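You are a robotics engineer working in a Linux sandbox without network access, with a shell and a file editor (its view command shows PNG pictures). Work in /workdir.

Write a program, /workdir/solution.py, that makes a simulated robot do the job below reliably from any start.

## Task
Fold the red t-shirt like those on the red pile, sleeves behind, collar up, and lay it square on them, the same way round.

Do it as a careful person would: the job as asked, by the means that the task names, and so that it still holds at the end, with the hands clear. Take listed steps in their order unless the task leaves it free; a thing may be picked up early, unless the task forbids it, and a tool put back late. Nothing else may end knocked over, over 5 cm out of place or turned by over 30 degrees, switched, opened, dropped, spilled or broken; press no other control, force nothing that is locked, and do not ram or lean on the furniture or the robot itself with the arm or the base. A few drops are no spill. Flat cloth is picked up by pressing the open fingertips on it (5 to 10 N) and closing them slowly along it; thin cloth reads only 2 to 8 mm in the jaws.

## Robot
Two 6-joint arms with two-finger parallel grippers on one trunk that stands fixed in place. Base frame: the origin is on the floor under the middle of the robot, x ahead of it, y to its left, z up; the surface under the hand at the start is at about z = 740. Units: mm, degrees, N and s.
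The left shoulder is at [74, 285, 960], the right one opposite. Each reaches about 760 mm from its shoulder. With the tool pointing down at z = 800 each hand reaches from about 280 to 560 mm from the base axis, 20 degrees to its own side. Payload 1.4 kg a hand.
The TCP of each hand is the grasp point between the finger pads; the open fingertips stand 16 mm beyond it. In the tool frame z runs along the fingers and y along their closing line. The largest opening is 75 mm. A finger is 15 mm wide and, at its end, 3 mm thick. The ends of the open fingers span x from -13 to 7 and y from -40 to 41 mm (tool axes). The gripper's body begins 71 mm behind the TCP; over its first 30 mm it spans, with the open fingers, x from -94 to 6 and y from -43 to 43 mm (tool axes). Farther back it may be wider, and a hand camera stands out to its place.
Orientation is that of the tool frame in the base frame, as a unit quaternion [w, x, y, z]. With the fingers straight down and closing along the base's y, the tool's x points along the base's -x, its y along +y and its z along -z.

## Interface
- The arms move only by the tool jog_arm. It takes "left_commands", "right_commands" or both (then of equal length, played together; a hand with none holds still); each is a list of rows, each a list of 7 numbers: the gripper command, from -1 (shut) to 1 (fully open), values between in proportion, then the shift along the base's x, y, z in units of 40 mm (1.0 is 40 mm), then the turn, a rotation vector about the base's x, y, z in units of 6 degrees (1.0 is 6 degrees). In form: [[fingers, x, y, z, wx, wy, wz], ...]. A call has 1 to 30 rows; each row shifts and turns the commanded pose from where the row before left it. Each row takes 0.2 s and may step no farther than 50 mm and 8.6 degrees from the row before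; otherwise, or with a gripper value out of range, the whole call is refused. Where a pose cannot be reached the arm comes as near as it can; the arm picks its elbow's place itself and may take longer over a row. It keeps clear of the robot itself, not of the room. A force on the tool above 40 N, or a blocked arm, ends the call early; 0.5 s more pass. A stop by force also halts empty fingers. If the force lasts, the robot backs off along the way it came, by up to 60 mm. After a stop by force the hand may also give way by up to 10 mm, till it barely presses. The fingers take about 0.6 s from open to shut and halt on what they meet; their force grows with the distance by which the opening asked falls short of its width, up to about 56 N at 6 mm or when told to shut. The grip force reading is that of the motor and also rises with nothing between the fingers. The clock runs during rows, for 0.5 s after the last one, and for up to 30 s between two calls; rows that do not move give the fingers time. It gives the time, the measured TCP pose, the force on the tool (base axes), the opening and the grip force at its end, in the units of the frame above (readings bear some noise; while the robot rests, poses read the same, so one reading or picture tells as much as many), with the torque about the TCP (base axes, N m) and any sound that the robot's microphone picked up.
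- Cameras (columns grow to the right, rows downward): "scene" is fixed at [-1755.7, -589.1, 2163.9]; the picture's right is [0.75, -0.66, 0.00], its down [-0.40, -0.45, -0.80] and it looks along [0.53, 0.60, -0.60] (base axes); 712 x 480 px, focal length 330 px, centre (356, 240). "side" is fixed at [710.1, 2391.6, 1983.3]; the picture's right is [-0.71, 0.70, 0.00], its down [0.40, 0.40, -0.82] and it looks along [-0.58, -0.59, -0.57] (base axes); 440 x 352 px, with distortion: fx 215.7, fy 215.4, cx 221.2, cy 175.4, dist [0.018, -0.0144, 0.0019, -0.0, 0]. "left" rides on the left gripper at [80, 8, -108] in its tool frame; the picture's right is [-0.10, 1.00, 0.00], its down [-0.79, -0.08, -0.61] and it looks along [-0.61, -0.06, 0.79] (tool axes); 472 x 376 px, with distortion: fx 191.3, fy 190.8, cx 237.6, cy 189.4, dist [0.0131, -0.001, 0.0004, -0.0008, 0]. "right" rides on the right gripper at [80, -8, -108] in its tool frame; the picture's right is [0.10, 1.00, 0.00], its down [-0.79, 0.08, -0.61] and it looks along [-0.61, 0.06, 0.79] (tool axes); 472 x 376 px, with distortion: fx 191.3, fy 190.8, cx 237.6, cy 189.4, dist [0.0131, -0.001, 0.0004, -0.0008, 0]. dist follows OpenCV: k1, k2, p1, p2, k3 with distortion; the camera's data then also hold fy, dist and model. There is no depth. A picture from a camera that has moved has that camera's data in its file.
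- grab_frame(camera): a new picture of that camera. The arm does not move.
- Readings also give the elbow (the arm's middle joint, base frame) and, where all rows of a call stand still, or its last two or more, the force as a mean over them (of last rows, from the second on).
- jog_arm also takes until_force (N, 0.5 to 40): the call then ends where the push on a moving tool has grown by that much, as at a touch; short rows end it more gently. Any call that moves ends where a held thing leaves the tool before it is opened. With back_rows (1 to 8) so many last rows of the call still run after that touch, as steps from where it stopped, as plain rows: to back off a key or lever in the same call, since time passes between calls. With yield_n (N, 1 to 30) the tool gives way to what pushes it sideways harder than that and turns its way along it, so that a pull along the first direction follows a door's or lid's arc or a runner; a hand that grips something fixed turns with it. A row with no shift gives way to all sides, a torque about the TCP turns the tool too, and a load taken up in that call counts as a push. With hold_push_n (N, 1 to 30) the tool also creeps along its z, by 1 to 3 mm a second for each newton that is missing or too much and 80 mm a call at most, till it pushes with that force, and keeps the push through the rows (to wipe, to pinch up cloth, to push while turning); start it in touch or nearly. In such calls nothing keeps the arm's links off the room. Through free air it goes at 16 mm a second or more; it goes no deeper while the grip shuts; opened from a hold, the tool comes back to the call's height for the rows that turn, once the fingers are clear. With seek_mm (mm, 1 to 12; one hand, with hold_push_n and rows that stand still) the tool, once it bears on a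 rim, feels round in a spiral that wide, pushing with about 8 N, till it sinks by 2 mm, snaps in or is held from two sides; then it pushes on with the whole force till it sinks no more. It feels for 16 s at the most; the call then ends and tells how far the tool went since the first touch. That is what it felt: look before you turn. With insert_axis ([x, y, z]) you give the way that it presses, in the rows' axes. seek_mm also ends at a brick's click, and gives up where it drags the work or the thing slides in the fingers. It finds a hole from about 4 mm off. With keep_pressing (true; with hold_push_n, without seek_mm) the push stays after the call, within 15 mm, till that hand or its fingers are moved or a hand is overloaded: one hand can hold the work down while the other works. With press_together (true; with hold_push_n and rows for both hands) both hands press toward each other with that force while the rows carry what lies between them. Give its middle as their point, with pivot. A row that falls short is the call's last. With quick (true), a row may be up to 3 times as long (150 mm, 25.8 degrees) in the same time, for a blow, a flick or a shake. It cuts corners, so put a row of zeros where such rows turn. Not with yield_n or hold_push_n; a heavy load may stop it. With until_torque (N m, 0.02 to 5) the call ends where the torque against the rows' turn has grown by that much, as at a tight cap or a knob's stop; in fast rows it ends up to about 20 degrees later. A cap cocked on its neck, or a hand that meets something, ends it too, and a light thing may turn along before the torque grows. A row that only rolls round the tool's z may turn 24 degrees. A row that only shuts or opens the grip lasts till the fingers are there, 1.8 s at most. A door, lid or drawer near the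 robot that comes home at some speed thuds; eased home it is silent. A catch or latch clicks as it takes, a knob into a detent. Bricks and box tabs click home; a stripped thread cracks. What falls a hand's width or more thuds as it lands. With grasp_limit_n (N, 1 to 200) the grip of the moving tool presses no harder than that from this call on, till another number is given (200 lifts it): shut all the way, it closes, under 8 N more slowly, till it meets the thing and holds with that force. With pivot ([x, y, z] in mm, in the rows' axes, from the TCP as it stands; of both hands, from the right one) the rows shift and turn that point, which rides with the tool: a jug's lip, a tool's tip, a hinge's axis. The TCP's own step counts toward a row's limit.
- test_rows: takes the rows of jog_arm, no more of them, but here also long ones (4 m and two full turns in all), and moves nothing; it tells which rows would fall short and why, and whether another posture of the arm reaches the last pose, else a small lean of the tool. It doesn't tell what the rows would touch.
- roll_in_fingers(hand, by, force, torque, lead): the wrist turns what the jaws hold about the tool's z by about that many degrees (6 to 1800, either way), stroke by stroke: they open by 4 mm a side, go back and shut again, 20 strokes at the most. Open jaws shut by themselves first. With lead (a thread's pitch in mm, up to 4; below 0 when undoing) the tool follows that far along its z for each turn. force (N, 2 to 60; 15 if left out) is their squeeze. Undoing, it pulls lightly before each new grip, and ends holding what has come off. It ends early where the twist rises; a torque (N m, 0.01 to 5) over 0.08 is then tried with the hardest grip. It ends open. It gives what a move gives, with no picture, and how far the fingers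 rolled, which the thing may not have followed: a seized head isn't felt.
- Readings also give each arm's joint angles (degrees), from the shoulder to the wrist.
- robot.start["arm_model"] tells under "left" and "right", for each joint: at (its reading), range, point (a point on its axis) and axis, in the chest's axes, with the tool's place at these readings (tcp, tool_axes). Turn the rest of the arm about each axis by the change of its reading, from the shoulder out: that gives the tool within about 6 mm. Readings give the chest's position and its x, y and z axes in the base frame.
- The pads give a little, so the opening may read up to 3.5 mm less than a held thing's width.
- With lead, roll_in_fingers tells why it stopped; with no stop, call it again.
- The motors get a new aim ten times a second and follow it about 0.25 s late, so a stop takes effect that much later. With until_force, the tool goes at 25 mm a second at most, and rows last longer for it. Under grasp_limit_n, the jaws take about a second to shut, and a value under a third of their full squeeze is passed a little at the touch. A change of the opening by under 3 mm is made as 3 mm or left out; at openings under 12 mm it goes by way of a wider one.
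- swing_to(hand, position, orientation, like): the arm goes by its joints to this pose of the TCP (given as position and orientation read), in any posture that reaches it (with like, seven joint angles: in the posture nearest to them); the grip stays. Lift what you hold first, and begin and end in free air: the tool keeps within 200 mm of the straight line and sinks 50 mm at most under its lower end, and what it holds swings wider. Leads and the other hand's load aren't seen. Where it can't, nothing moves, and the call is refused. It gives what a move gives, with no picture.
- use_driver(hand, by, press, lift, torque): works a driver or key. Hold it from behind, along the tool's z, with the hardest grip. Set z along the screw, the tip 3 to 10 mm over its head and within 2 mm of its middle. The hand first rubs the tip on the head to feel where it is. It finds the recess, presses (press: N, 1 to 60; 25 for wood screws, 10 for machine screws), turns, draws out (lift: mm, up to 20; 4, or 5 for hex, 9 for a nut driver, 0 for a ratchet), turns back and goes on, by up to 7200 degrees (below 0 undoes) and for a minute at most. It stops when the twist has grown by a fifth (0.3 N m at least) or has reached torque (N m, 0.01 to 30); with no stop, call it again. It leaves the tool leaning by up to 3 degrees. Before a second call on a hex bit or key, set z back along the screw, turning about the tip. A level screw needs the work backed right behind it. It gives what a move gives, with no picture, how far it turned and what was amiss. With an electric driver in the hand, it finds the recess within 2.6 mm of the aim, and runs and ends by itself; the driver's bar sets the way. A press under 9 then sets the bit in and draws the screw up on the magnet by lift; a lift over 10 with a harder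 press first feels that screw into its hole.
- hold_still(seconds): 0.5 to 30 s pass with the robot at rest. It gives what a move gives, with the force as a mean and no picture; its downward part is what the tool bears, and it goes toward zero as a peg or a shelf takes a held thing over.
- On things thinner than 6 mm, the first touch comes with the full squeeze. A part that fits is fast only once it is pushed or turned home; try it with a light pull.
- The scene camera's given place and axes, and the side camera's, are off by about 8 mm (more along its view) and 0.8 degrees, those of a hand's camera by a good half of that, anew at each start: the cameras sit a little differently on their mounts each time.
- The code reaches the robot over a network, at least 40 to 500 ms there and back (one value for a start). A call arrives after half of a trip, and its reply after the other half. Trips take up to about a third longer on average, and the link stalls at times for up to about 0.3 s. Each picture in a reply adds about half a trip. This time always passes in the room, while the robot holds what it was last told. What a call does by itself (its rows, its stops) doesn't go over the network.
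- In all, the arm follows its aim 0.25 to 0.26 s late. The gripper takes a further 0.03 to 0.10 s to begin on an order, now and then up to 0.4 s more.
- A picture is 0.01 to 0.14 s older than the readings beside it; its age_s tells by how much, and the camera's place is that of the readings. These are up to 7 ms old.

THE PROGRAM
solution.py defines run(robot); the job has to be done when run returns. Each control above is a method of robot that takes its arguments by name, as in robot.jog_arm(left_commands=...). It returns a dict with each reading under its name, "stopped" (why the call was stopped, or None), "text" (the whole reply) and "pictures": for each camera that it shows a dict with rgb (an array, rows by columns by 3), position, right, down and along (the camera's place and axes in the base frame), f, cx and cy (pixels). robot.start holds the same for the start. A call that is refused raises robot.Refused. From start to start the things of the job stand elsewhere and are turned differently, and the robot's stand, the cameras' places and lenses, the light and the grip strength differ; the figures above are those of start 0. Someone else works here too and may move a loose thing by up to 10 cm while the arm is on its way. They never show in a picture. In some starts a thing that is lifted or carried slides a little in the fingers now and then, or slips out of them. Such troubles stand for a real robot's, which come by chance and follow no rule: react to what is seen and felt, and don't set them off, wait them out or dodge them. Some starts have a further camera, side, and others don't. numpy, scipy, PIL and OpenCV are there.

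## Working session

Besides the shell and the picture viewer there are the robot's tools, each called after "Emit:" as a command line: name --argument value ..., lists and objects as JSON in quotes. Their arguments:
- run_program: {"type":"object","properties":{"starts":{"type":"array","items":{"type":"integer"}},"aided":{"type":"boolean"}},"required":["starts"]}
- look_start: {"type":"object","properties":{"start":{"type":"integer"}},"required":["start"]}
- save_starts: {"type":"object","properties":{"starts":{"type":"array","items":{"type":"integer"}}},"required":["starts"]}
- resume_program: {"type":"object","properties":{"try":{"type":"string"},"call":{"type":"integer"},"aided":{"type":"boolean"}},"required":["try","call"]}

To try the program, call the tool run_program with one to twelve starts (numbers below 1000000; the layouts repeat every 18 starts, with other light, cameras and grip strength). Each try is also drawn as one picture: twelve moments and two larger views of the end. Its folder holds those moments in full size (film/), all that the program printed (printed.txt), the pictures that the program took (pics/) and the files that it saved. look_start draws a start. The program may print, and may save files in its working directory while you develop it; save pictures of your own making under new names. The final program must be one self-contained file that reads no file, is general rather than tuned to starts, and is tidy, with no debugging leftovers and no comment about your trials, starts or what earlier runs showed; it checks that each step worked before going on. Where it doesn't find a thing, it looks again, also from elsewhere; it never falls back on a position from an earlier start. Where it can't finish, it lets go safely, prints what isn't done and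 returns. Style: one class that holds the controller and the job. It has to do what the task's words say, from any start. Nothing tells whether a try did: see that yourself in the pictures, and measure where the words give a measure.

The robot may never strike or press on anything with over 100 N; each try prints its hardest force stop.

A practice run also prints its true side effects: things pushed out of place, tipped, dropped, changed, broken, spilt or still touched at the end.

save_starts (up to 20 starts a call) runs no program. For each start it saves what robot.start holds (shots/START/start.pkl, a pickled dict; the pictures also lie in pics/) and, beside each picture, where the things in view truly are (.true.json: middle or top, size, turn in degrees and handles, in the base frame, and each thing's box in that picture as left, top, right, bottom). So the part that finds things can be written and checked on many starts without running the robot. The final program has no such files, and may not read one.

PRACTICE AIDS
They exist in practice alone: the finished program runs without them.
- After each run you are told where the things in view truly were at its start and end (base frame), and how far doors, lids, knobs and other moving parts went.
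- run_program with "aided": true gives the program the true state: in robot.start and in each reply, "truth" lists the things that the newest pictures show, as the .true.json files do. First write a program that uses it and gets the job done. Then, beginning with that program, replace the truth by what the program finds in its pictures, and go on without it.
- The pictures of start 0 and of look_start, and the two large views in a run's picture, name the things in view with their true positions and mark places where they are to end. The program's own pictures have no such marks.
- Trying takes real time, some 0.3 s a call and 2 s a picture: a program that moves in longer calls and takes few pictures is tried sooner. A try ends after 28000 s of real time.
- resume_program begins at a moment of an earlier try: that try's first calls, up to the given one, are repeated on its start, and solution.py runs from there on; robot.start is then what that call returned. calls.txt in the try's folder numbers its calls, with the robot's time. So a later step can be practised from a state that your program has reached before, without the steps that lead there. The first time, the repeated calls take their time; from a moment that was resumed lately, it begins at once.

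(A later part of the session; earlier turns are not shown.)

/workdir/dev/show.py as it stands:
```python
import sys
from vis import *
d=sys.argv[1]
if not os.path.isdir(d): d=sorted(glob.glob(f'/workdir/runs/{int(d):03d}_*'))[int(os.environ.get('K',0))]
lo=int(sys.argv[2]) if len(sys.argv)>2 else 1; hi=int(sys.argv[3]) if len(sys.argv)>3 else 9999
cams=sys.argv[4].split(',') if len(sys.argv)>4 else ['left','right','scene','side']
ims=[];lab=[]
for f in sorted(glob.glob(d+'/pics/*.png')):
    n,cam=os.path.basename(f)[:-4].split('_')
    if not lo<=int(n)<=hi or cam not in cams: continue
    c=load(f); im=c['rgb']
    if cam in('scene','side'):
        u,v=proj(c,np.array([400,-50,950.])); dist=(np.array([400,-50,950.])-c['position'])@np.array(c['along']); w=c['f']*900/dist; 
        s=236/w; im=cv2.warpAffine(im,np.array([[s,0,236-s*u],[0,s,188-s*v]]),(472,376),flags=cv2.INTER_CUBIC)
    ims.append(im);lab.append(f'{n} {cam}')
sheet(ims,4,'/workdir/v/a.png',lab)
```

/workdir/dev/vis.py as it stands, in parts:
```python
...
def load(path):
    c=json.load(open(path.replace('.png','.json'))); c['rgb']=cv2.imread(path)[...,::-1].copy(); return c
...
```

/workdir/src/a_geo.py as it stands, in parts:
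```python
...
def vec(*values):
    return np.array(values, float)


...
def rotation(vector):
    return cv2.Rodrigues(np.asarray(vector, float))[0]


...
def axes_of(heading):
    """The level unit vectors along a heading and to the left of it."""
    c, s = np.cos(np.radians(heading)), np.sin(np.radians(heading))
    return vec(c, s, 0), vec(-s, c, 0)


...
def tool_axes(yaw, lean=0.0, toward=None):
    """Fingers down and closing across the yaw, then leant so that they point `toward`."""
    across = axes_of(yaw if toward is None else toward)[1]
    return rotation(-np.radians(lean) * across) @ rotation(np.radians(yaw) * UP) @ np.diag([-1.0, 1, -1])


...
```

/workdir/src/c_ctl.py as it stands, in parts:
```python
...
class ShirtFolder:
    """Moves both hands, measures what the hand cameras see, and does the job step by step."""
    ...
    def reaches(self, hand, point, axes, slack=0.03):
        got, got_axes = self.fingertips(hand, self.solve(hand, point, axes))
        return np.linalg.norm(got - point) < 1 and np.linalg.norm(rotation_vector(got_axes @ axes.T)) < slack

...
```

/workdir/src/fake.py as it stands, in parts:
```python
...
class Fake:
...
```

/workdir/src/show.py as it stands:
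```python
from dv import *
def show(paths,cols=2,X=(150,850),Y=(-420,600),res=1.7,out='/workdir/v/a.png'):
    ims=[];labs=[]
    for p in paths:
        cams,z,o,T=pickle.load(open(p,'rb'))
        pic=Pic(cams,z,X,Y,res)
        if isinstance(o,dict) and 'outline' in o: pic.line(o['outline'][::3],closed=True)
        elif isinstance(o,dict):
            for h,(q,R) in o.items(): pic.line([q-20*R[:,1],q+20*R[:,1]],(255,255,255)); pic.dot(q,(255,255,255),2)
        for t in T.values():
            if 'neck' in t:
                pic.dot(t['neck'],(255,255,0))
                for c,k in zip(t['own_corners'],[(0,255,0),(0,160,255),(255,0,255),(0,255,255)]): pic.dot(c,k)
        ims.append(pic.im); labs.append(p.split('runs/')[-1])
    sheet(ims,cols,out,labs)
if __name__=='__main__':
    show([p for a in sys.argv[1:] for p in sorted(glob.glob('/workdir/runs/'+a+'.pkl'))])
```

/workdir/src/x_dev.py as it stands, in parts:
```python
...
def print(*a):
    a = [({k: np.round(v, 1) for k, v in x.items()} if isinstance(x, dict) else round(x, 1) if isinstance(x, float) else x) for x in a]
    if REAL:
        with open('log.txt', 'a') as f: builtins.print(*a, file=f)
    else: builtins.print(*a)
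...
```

View /workdir/v/b.png

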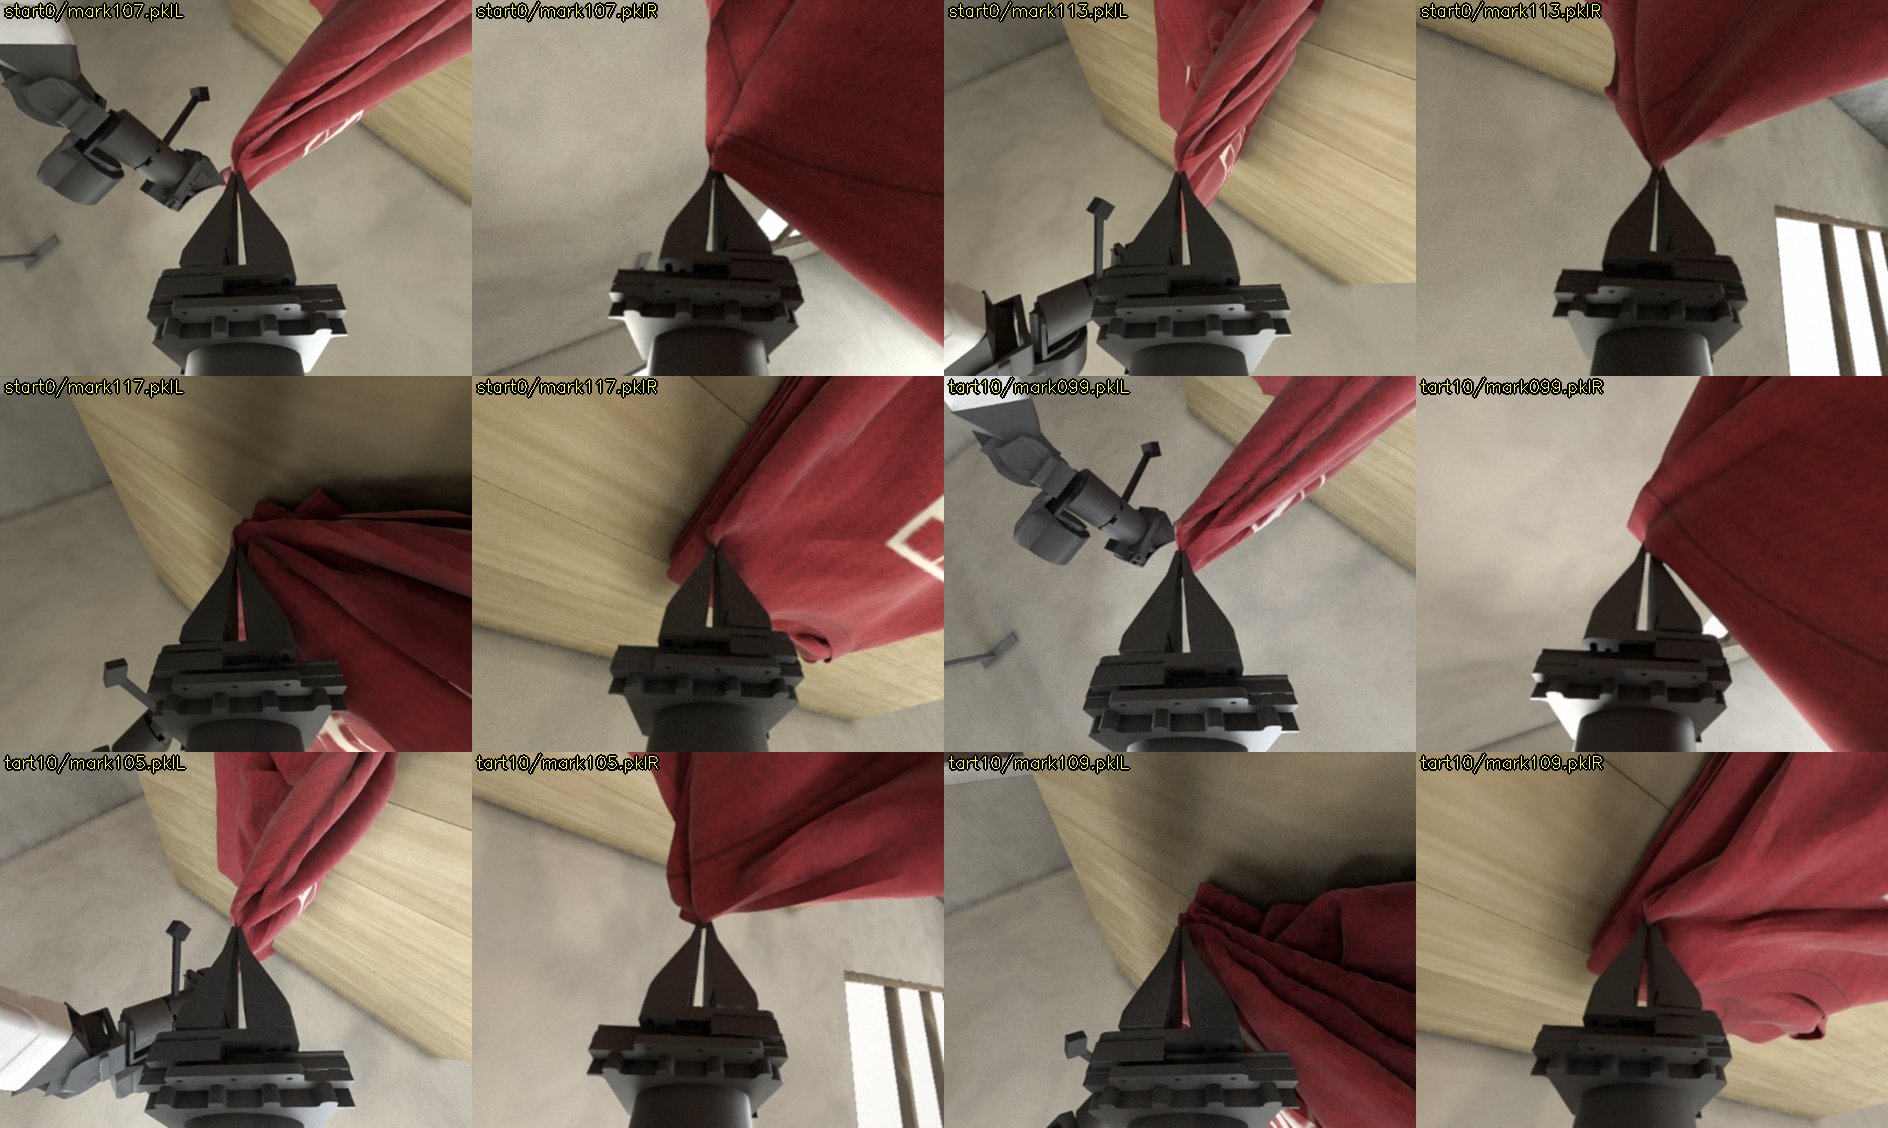

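```bash
cd /workdir/src; python3 -c "
from show import *
R='/workdir/runs/022_start'
show([R+'9/view098.pkl',R+'9/view118.pkl',R+'10/view086.pkl',R+'10/view117.pkl'],2,(130,760),(-480,560),1.3)
"; grep '^#' /workdir/runs/022_start9/log.txt | tail -16 | cut -c1-250;  grep '^#' /workdir/runs/022_start3/log.txt | tail -8 | cut -c1-400
```

```text
#63 715s t127.4  r[548 -525 766] e[9 -18 17] w13.1
#72 742s t144.8  r[539 -474 746] e[2 -10 1] w13.9
#73 744s t145.6  r[539 -474 745] e[2 -10 0] w13.9
#82 783s t163.3  r[511 -350 744] e[6 -14 1] w63.5
#83 789s t164.1  r[510 -348 743] e[5 -12 1] w63.5
#102 865s t189.9 stopped in row 8 (left hand): the held thing left the tool; the commanded pose is now the measured one l[258 89 747] e[2 -4 22] w20.1 r[504 87 750] e[7 6 22] w19.9 stopped in row 8 (left hand): the held thing left the tool; the comma
#103 898s t192.2  l[258 89 744] e[2 -4 18] w1.9 r[504 88 747] e[6 7 20] w4.6
#104 964s t197.3  l[312 21 1313] e[4 1 -8] w1.9 r[533 -68 1309] e[-3 4 -13] w4.2
#105 972s t198.2  l[308 22 1312] e[6 0 -10] w1.9 r[535 -69 1311] e[-6 4 -11] w4.2
#110 1068s t206.2  l[292 -324 798] e[2 3 3] w1.9 r[532 -332 788] e[-3 2 -8] w4.2
#119 1131s t222.2  l[298 -59 933] e[0 3 1] w23.9 r[537 -73 935] e[-5 -4 3] w8.4 right hand out of reach, approached as far as the arm can: row 9 (row 9: the arm would meet the other arm; short by 7.0 mm and 1.0 degrees)
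#120 1134s t223.7  l[303 -77 854] e[5 0 5] w31.9 r[543 -81 864] e[0 2 14] w31.5 right hand out of reach, approached as far as the arm can: row 2 (row 2: the arm would meet the other arm; short by 11.0 mm and 2.0 degrees)
#123 1140s t225.0  l[296 -76 828] e[1 -3 64] w31.9 r[539 -83 850] e[0 2 85] w31.5 right hand out of reach, approached as far as the arm can: row 1 (row 1: the arm would meet the other arm; short by 15.0 mm and 1.0 degrees)
#124 1196s t228.6 stopped in row 8 (left hand): the held thing left the tool; the commanded pose is now the measured one l[296 -86 791] e[2 -12 27] w5.3 r[545 -83 787] e[7 3 21] w5.3 the right forearm leant on something, up to 11 N stopped in row 8 (
#125 1234s t231.0  l[298 -85 787] e[2 -11 22] w2.1 r[545 -85 782] e[8 2 17] w1.9 the left forearm leant on something, up to 4 N
#126 1282s t235.0  l[293 -265 1033] e[1 7 -10] w2.1 r[548 -278 1038] e[0 1 -6] w0.0
#55 621s t98.7  l[265 468 755] e[3 -2 3] w2.9 r[264 12 754] e[2 3 3] w1.8
#64 671s t119.4  r[462 -482 746] e[5 -15 1] w56.8
#65 673s t120.2  r[461 -482 745] e[5 -15 1] w56.8
#74 700s t137.2  r[474 -348 739] e[2 -13 -2] w64.5
#75 706s t138.0  r[474 -347 739] e[2 -12 -2] w64.5
#94 757s t162.7  l[252 95 743] e[2 -2 18] w38.5 r[489 92 743] e[4 2 15] w38.5 left hand out of reach, approached as far as the arm can: row 4 (row 4: the arm would meet the robot's body; short by 6.0 mm and 0.0 degrees)
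#95 775s t164.1  l[252 94 743] e[3 -3 18] w37.4 r[489 93 742] e[5 4 14] w38.5 left hand out of reach, approached as far as the arm can: row 1 (row 1: the arm would meet the robot's body; short by 17.0 mm and 1.0 degrees)
#96 791s t165.4  l[253 92 743] e[3 -4 18] w31.7 r[489 94 741] e[4 5 14] w30.6 left hand out of reach, approached as far as the arm can: row 1 (row 1: the arm would meet the robot's body; short by 3.0 mm and 0.0 degrees)
```

View /workdir/v/a.png

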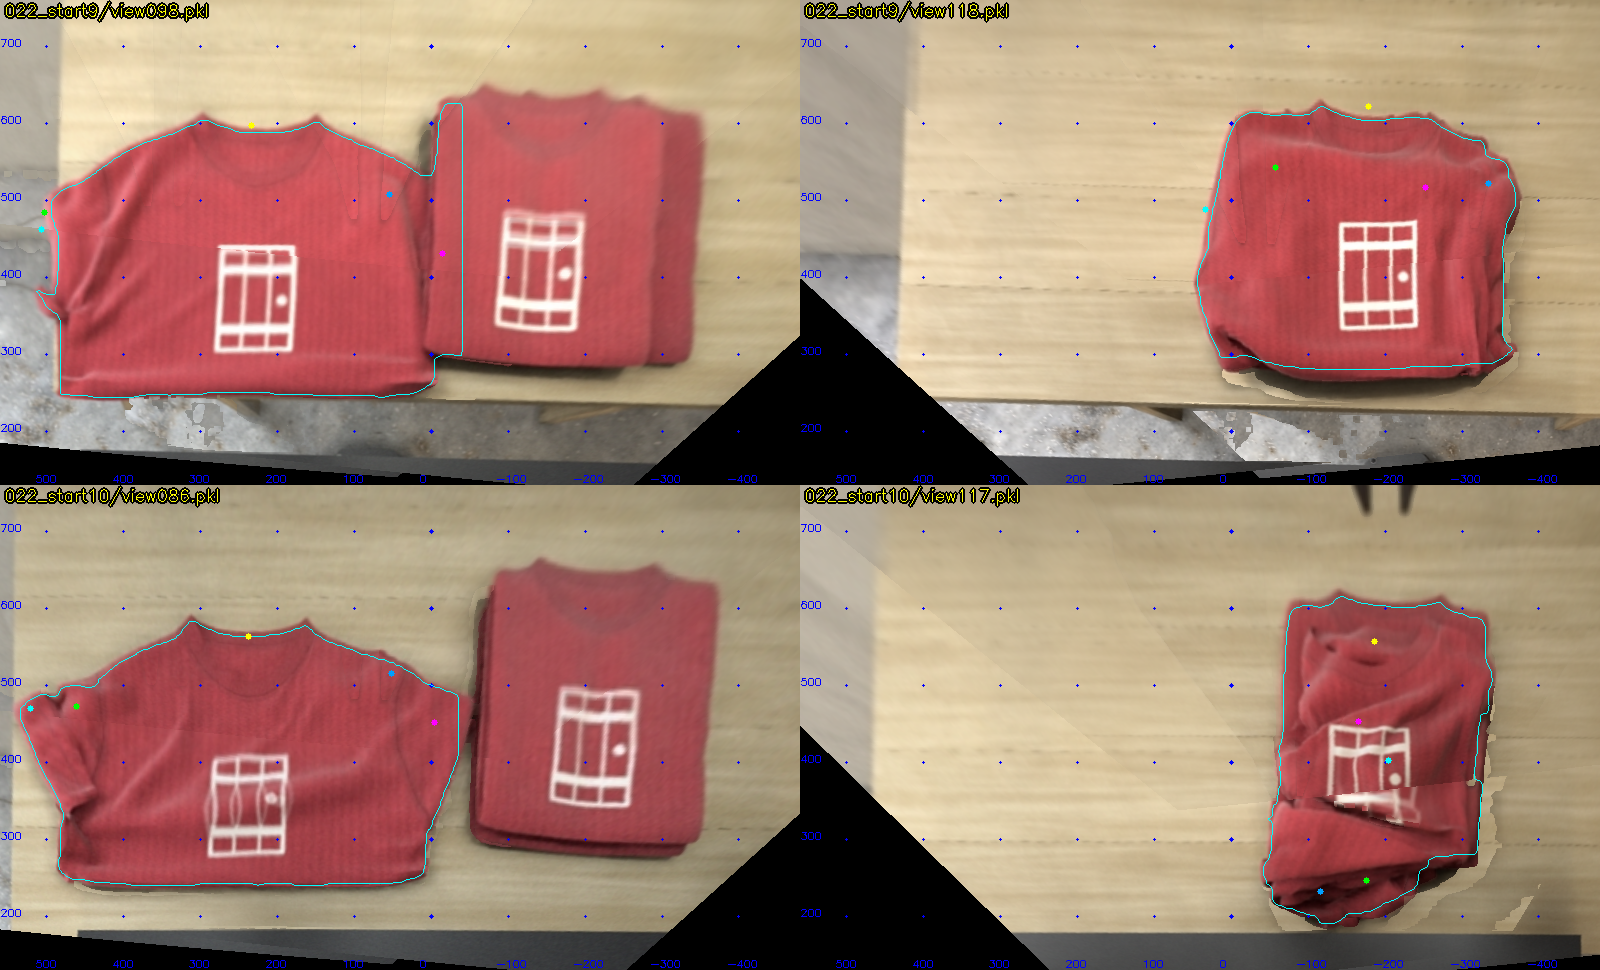

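```bash
cd /workdir/src; cat fake.py fake_cfg.py; python3 - <<'E'
import json,glob
for s in range(18):
    T={}
    for f in glob.glob(f'/workdir/shots/{s}/pics/*.true.json'):
        d=json.load(open(f))
        for t in (d if isinstance(d,list) else d.get('things',d)):
            T[(t['name'],round(t['centre'][2]))]=t
    print(s,[(k[0][:6],t['centre'],t.get('yaw'),t.get('size')) for k,t in sorted(T.items())])
E
```

```text
# offline dry run: follows the rows exactly, fakes the shapes and reports clearances
import sys,pickle,json,glob,os
os.environ['S']=sys.argv[1]
G={}; exec(open('/workdir/solution.py').read(),G); globals().update({k:v for k,v in G.items() if k not in('__name__','print')})
A=np.array
def segd(p,q,r,s):
    t=np.linspace(0,1,9)[:,None]; a=p+(q-p)*t; b=r+(s-r)*t
    return np.linalg.norm(a[:,None]-b[None],axis=2).min()
def caps(arm,q):
    p,R,P,Ax=forward(arm,q)
    return [(P[0],P[1],45),(P[1],P[2],42),(P[2],P[3],42),(P[3],p+R@A([-44,0,-150]),45),(p+R@A([-44,0,-150]),p+R@A([-44,0,-85]),50),(p+R@A([-30,0,-70]),p,22),(p+R@A([0,0,-130]),p+R@A([80,0,-115]),28)]
def clear(arms,q):
    c={h:caps(arms[h],q[h]) for h in HANDS}
    aa,i,j=min((segd(a,b,u,v)-r-t+(18 if 6 in (i,j) else 0),i,j) for i,(a,b,r) in enumerate(c['left']) for j,(u,v,t) in enumerate(c['right']))
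    N='base upper fore wrist body finger cam'.split()
    if aa<20: print('     tight',round(aa),N[i],N[j],*[I(forward(arms[h],q[h])[0])+I([np.degrees(np.arccos(-forward(arms[h],q[h])[1][2,2]))]) for h in HANDS])
    bd=1e9;tb=1e9
    for h in HANDS:
        for a,b,r in c[h][2:]:
            P=a+(b-a)*np.linspace(0,1,5)[:,None]
            bd=min(bd,np.linalg.norm(P-np.clip(P,[-100,-420,830],[110,420,900]),axis=1).min()-r)
        for a,b,r in (c[h][4],c[h][6]): tb=min(tb,min(a[2],b[2])-r-740)
    return aa,bd,tb
class Fake:
    def __init__(s,n):
        s.start=pickle.load(open(f'/workdir/shots/{n}/start.pkl','rb')); s.L=dict(s.start); s.t=0
        s.arms={h:read_arm(s.start,h) for h in HANDS}; s.q={h:s.arms[h]['at'] for h in HANDS}; s.T={}
        for f in glob.glob(f'/workdir/shots/{n}/pics/*.true.json')+glob.glob(f'/workdir/shots/{n%18+18}/pics/*.true.json'):
            for t in json.load(open(f))['things']: s.T[(t['name'][0],t['centre'][2]>760 and 'neck' not in t)]=t
    def jog_arm(s,**kw):
        L=s.L=dict(s.L); worst=A([1e9]*3); n=len(kw.get('left_commands',kw.get('right_commands'))); assert n<=30; dq=0
        for i in range(n):
            for h in HANDS:
                if h+'_commands' not in kw: continue
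                r=A(kw[h+'_commands'][i]); assert np.linalg.norm(r[1:4])*40<=50 and np.linalg.norm(r[4:])*6<=8.6 and abs(r[0])<=1,r
                p=A(L[h+'_position'])+40*r[1:4]; R=rotation(np.radians(6*r[4:]))@Rotation.from_quat(np.roll(L[h+'_orientation'],-1)).as_matrix()
                L[h+'_position']=list(p); L[h+'_orientation']=list(np.roll(Rotation.from_matrix(R).as_quat(),1)); L[h+'_gripper_width']=max(2,round((r[0]+1)*37.5,1))
                q=inverse(s.arms[h],p,R,s.q[h]); dq=max(dq,np.abs(q-s.q[h]).max()); s.q[h]=q; L[h+'_joint angles']=list(np.insert(np.degrees(q),2,0))
            worst=np.minimum(worst,clear(s.arms,s.q))
        s.t+=n*.2+.5; L['time']=round(s.t,1); L['text']=''
        if n>1 and (os.environ.get('V') or worst[0]<45 or worst[1]<25 or dq>.3): print(f'[{n}: arm {worst[0]:.0f} body {worst[1]:.0f} table {worst[2]:.0f} dq {np.degrees(dq):.0f}]',*[I(L[h+'_position']) for h in HANDS])
        return L
def poly(P,prt=None):
    P=A(P,float); o=evenly(np.vstack([np.linspace(a,b,int(np.linalg.norm(a-b)/2)+1,endpoint=False) for a,b in zip(P,np.roll(P,-1,0))]))
    m=np.zeros(GRID.shape[:2],'u1'); cv2.fillPoly(m,[((P-GRID[0,0,:2])/CELL)[:,::-1].astype('i4')],1)
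    return {'outline':o,'area':GRID[m>0][:,:2],'print':A([prt])+A([(a,b) for a in (-50,0,50) for b in range(-50,50)]+[(a,b) for a in range(-50,50) for b in (-50,50)]) if prt is not None else np.zeros((0,2))}
def placed(foot,h,P,prt=113): u,v=axes_of(h); return poly([(foot+a*u+b*v)[:2] for a,b in P],(foot+prt*u)[:2])
PILE=[(0,-136),(318,-136),(328,-82),(342,-69),(328,-40),(328,40),(342,69),(328,82),(318,136),(0,136)]
HALF=[(0,-222),(290,-222),(335,-82),(350,-69),(335,-40),(335,40),(350,69),(335,82),(290,222),(0,222)]
def scene(f):
    t=f.T.get(('f',True),{'centre':[370,-538,769],'yaw':-91}); h=t['yaw']+90; k=A(f.T[('r',False)]['own_corners'])[:,:2]
    s=unit(k[1]-k[0]); n=A([s[1],-s[0]]); R=lambda a,b:k[0]+a*s+b*n
    return [at_height(t['centre'],0)-182*axes_of(h)[0],h],poly([R(0,0),R(180,25),R(370,0),R(380,70),R(500,60),R(540,330),R(470,330),R(-15,60)])
if __name__=='__main__':
    exec(open('fake_cfg.py').read())
f=Fake(int(sys.argv[1])); pile,heap=scene(f); stage=[]
G['red_shapes']=lambda c,z,*a:[placed(*pile,PILE),heap if not stage else stage[-1]]
G['fit_errors']=lambda c,d,s:s*0
Dev.picture=lambda s,h:{'position':s.aimed(h)[0],'right':UP,'down':UP,'along':UP}
Dev.survey=ShirtFolder.survey; Dev.calibrate=ShirtFolder.calibrate
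def wrap(name,after):
    o=getattr(ShirtFolder,name)
    def w(s,*a): print('--',name,round(f.t)); r=o(s,*a); after(*a); return r
    setattr(Dev,name,w)
wrap('spread_out',lambda h,y:stage.append(placed(vec(207,y,0),0,[(0,-222),(520,-222),(520,222),(0,222)],335)))
wrap('fold_hem',lambda s,y:stage.append(placed(vec(247,y,0),0,HALF)))
wrap('push',lambda p,tr,tu:pile.__setitem__(slice(0,2),[p['foot']+tr+184*(axes_of(p['heading'])[0]-axes_of(p['heading']+tu)[0]),p['heading']+tu]))
wrap('onto_pile',lambda *a:0)
o=ShirtFolder.pose
def pose(s,h,p,y,l=0):
    r=o(s,h,p,y,l); got=s.fingertips(h,s.solve(h,*r))[0]
    if not s.reaches(h,*r): print('  unreachable',h,I(p),I(got-p))
    return r
Dev.pose=pose
Dev.stretch=lambda s:np.linalg.norm(s.aimed('left')[0]-s.aimed('right')[0])+12
t=time.time(); G['run'](f); print('sim',round(f.t),'cpu',round(time.time()-t))
0 [('folded', [500.0, -550.0, 749.0], -90.0, [286.0, 372.0, 20.0]), ('folded', [495.0, -555.0, 769.0], -88.0, [286.0, 372.0, 20.0]), ('red t-', [386.0, -118.0, 756.0], None, None)]
1 [('folded', [431.0, -353.0, 749.0], -100.0, [286.0, 372.0, 20.0]), ('folded', [426.0, -353.0, 769.0], -98.0, [286.0, 372.0, 20.0]), ('red t-', [389.0, 81.0, 756.0], None, None)]
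2 [('red t-', [413.0, -25.0, 756.0], None, None)]
3 [('folded', [470.0, -449.0, 749.0], -91.0, [286.0, 372.0, 20.0]), ('folded', [464.0, -454.0, 769.0], -88.0, [286.0, 372.0, 20.0]), ('red t-', [391.0, 7.0, 756.0], None, None)]
4 [('folded', [421.0, -495.0, 749.0], -102.0, [286.0, 372.0, 20.0]), ('folded', [417.0, -497.0, 769.0], -99.0, [286.0, 372.0, 20.0]), ('red t-', [418.0, -73.0, 756.0], None, None)]
5 [('folded', [416.0, -570.0, 749.0], -84.0, [286.0, 372.0, 20.0]), ('folded', [413.0, -582.0, 769.0], -82.0, [286.0, 372.0, 20.0]), ('red t-', [408.0, -116.0, 756.0], None, None)]
6 [('red t-', [451.0, 92.0, 756.0], None, None)]
7 [('folded', [480.0, -365.0, 749.0], -87.0, [286.0, 372.0, 20.0]), ('folded', [477.0, -374.0, 769.0], -85.0, [286.0, 372.0, 20.0]), ('red t-', [462.0, 115.0, 756.0], None, None)]
8 [('folded', [409.0, -476.0, 749.0], -85.0, [286.0, 372.0, 20.0]), ('folded', [406.0, -487.0, 769.0], -83.0, [286.0, 372.0, 20.0]), ('red t-', [425.0, 5.0, 756.0], None, None)]
9 [('folded', [567.0, -519.0, 749.0], -94.0, [286.0, 372.0, 20.0]), ('folded', [561.0, -520.0, 769.0], -91.0, [286.0, 372.0, 20.0]), ('red t-', [493.0, -38.0, 756.0], None, None)]
10 [('folded', [486.0, -448.0, 749.0], -74.0, [286.0, 372.0, 20.0]), ('folded', [486.0, -451.0, 769.0], -71.0, [286.0, 372.0, 20.0]), ('red t-', [421.0, 18.0, 756.0], None, None)]
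11 [('red t-', [459.0, -65.0, 756.0], None, None)]
12 [('folded', [426.0, -466.0, 749.0], -87.0, [286.0, 372.0, 20.0]), ('folded', [423.0, -475.0, 769.0], -85.0, [286.0, 372.0, 20.0]), ('red t-', [399.0, -39.0, 756.0], None, None)]
13 [('red t-', [424.0, 45.0, 756.0], None, None)]
14 [('folded', [430.0, -464.0, 749.0], -89.0, [286.0, 372.0, 20.0]), ('folded', [426.0, -471.0, 769.0], -86.0, [286.0, 372.0, 20.0]), ('red t-', [429.0, -25.0, 756.0], None, None)]
15 [('folded', [481.0, -541.0, 749.0], -89.0, [286.0, 372.0, 20.0]), ('folded', [477.0, -548.0, 769.0], -86.0, [286.0, 372.0, 20.0]), ('red t-', [387.0, -48.0, 756.0], None, None)]
16 [('folded', [404.0, -442.0, 749.0], -97.0, [286.0, 372.0, 20.0]), ('folded', [399.0, -439.0, 769.0], -95.0, [286.0, 372.0, 20.0]), ('red t-', [400.0, -3.0, 756.0], None, None)]
17 [('folded', [495.0, -355.0, 749.0], -89.0, [286.0, 372.0, 20.0]), ('folded', [491.0, -362.0, 769.0], -86.0, [286.0, 372.0, 20.0]), ('red t-', [473.0, 101.0, 756.0], None, None)]
```

```bash
cd /workdir/src; grep -h -i 'folded' ../runs/*_start{2,6,11,13}/printed.txt ../runs/*_start{2,6,11,13}/calls.txt 2>/dev/null | head; python3 - <<'E'
import json,glob
for s in (20,24,29,31):
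    T={}
    for f in glob.glob(f'/workdir/shots/{s}/pics/*.true.json'):
        for t in json.load(open(f))['things']: T[(t['name'],round(t['centre'][2]))]=t
    print(s,[(k[0][:6],t['centre'],t.get('yaw')) for k,t in sorted(T.items())])
E
cat > t6.py <<'E'
import sys; sys.argv=['x','9']
exec(open('fake.py').read().split("if __name__")[0])
f=Fake(9); s=ShirtFolder(f)
for name,c,h in (('9',(567,-519),-4),('0',(500,-550),0),('15',(481,-541),1),('5',(416,-570),6),('10',(486,-448),16),('4',(421,-495),-12)):
  along,left=axes_of(h)
  for off in (60,0,-40,-80):
    out=[]
    for aside in (-8,-4,0,6,12):
      ok=None
      for ahead in range(0,62,4):
        axes=rotation(-np.radians(aside)*along)@rotation(-np.radians(ahead)*left)@tool_axes(h-90)
        p=vec(*c,745)+off*along-163*left-7*axes[:,0]
        if s.reaches('right',p,axes): ok=ahead;break
      out.append(ok)
    print(name,off,out)
a=s.arms['right']; print(a['points'],a['tcp'],np.degrees(a['limits']))
E
python3 t6.py
```

```text
20 [('folded', [375.0, -537.0, 749.0], -94.0), ('folded', [370.0, -538.0, 769.0], -91.0), ('red t-', [413.0, -25.0, 756.0], None)]
24 [('folded', [514.0, -417.0, 749.0], -87.0), ('folded', [510.0, -426.0, 769.0], -85.0), ('red t-', [451.0, 92.0, 756.0], None)]
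29 [('folded', [507.0, -533.0, 749.0], -91.0), ('folded', [502.0, -538.0, 769.0], -88.0), ('red t-', [459.0, -65.0, 756.0], None)]
31 [('folded', [454.0, -427.0, 749.0], -89.0), ('folded', [451.0, -434.0, 769.0], -86.0), ('red t-', [424.0, 45.0, 756.0], None)]
9 60 [None, 60, 56, 52, 44]
9 0 [44, 40, 40, 32, 28]
9 -40 [36, 32, 28, 24, 16]
9 -80 [28, 24, 20, 12, 8]
0 60 [None, 60, 56, 48, 40]
0 0 [48, 44, 40, 32, 24]
0 -40 [40, 36, 32, 24, 16]
0 -80 [36, 28, 20, 12, 4]
15 60 [56, 52, 48, 40, 32]
15 0 [44, 40, 32, 24, 16]
15 -40 [36, 32, 24, 16, 8]
15 -80 [28, 24, 16, 8, 0]
5 60 [None, 60, 56, 44, 32]
5 0 [60, 52, 40, 28, 16]
5 -40 [56, 44, 32, 20, 8]
5 -80 [52, 40, 24, 8, 0]
10 60 [52, 48, 40, 32, 24]
10 0 [40, 32, 28, 20, 8]
10 -40 [32, 24, 20, 8, 0]
10 -80 [24, 16, 12, 0, 0]
4 60 [16, 12, 8, 4, 0]
4 0 [0, 0, 0, 0, 0]
4 -40 [0, 0, 0, 0, 0]
4 -80 [0, 0, 0, 0, 0]
[[  60.1 -299.8  919.1]
 [  79.4 -294.7  960. ]
 [ 130.3 -281.5 1218.7]
 [ 373.9 -217.7 1204.1]
 [ 412.3 -207.7 1130.1]
 [ 374.1 -217.4 1094.8]] [ 330.1 -216.7  963.8] [[-144.  -84.   30.  -84.    6. -114.]
 [ 169.  114.  171.   84.  174.  114.]]
```

```bash
cd /workdir/src; grep -h -E 'weft|T1 |truth' ../runs/022_start{0,10,9,3}/log.txt | cut -c1-200; python3 -c "
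from show import *
R='/workdir/runs/022_start'
show([R+'0/view040.pkl',R+'10/view039.pkl',R+'9/view040.pkl',sorted(glob.glob(R+'3/view*'))[1]],2,(170,800),(-330,560),1.2)
"
```

```text
   truth [368 70 768] [402 302 1369] [413 -137 1429] [353 -162 871] [402 312 880]
   weft 8.0 warp 1.0
   T1 [485.9  50.3 740. ] -212.8 237.9 {'heading': -1.3, 'foot': array([234. ,  69.9,   0. ]), 'width': 451.3, 'length': 487.7}
== T1 hang
   truth [531 181 813] [515 454 844] [488 23 828] [546 -56 923] [547 472 900]
== saved T1 54
 [597.8 142. ]] weft -2.5 warp -4.5
   truth [560 -112 1141] [323 -36 811] [274 66 984] [478 -73 1132] [484 36 830]
   truth [605 -81 881] [306 -255 789] [217 -59 742] [487 -91 872] [482 -174 782]
   truth [607 -146 799] [303 -257 784] [214 -64 742] [492 -184 802] [482 -174 782]
   truth [355 83 770] [394 298 1373] [403 -130 1426] [347 -158 866] [403 276 889]
   weft 8.5 warp 1.5
   T1 [488.3  65.5 740. ] -202.0 207.6 {'heading': -0.4, 'foot': array([236.1,  70.1,   0. ]), 'width': 411.4, 'length': 476.3}
== T1 hang
   truth [519 197 817] [496 434 836] [483 -13 826] [527 -40 924] [568 464 918]
== saved T1 54
 [577.6 163.5]] weft 0.0 warp -1.5
   truth [592 -44 1128] [282 41 815] [301 41 969] [431 -70 1100] [416 25 818]
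   truth [555 -64 850] [250 -176 761] [238 -114 753] [435 -100 841] [402 -203 790]
   truth [554 -176 806] [246 -177 759] [232 -117 748] [451 -162 784] [402 -205 788]
   truth [361 81 772] [406 313 1370] [415 -129 1425] [360 -150 868] [415 304 881]
   weft 3.5 warp -2.5
   T1 [477.2  69.7 740. ] -226.4 226.1 {'heading': -3.5, 'foot': array([233.5,  81.6,   0. ]), 'width': 444.4, 'length': 487.0}
== T1 hang
   truth [538 202 808] [498 458 854] [490 8 833] [514 -53 918] [561 485 907]
== saved T1 54
 [601.9 148.5]] weft 0.0 warp -2.5
   truth [614 -79 1173] [548 -76 900] [549 -59 1282] [493 -71 1130] [496 4 821]
   truth [357 92 776] [397 306 1372] [403 -141 1426] [348 -151 865] [393 301 896]
   weft 6.0 warp 0.0
   T1 [464.7  64.9 740. ] -223.2 209.9 {'heading': -1.4, 'foot': array([224.1,  64.4,   0. ]), 'width': 430.9, 'length': 486.8}
== T1 hang
   truth [533 199 810] [491 443 853] [504 -13 838] [537 -55 919] [563 474 909]
== saved T1 56
 [601.6 159.5]] weft 1.0 warp -3.0
```

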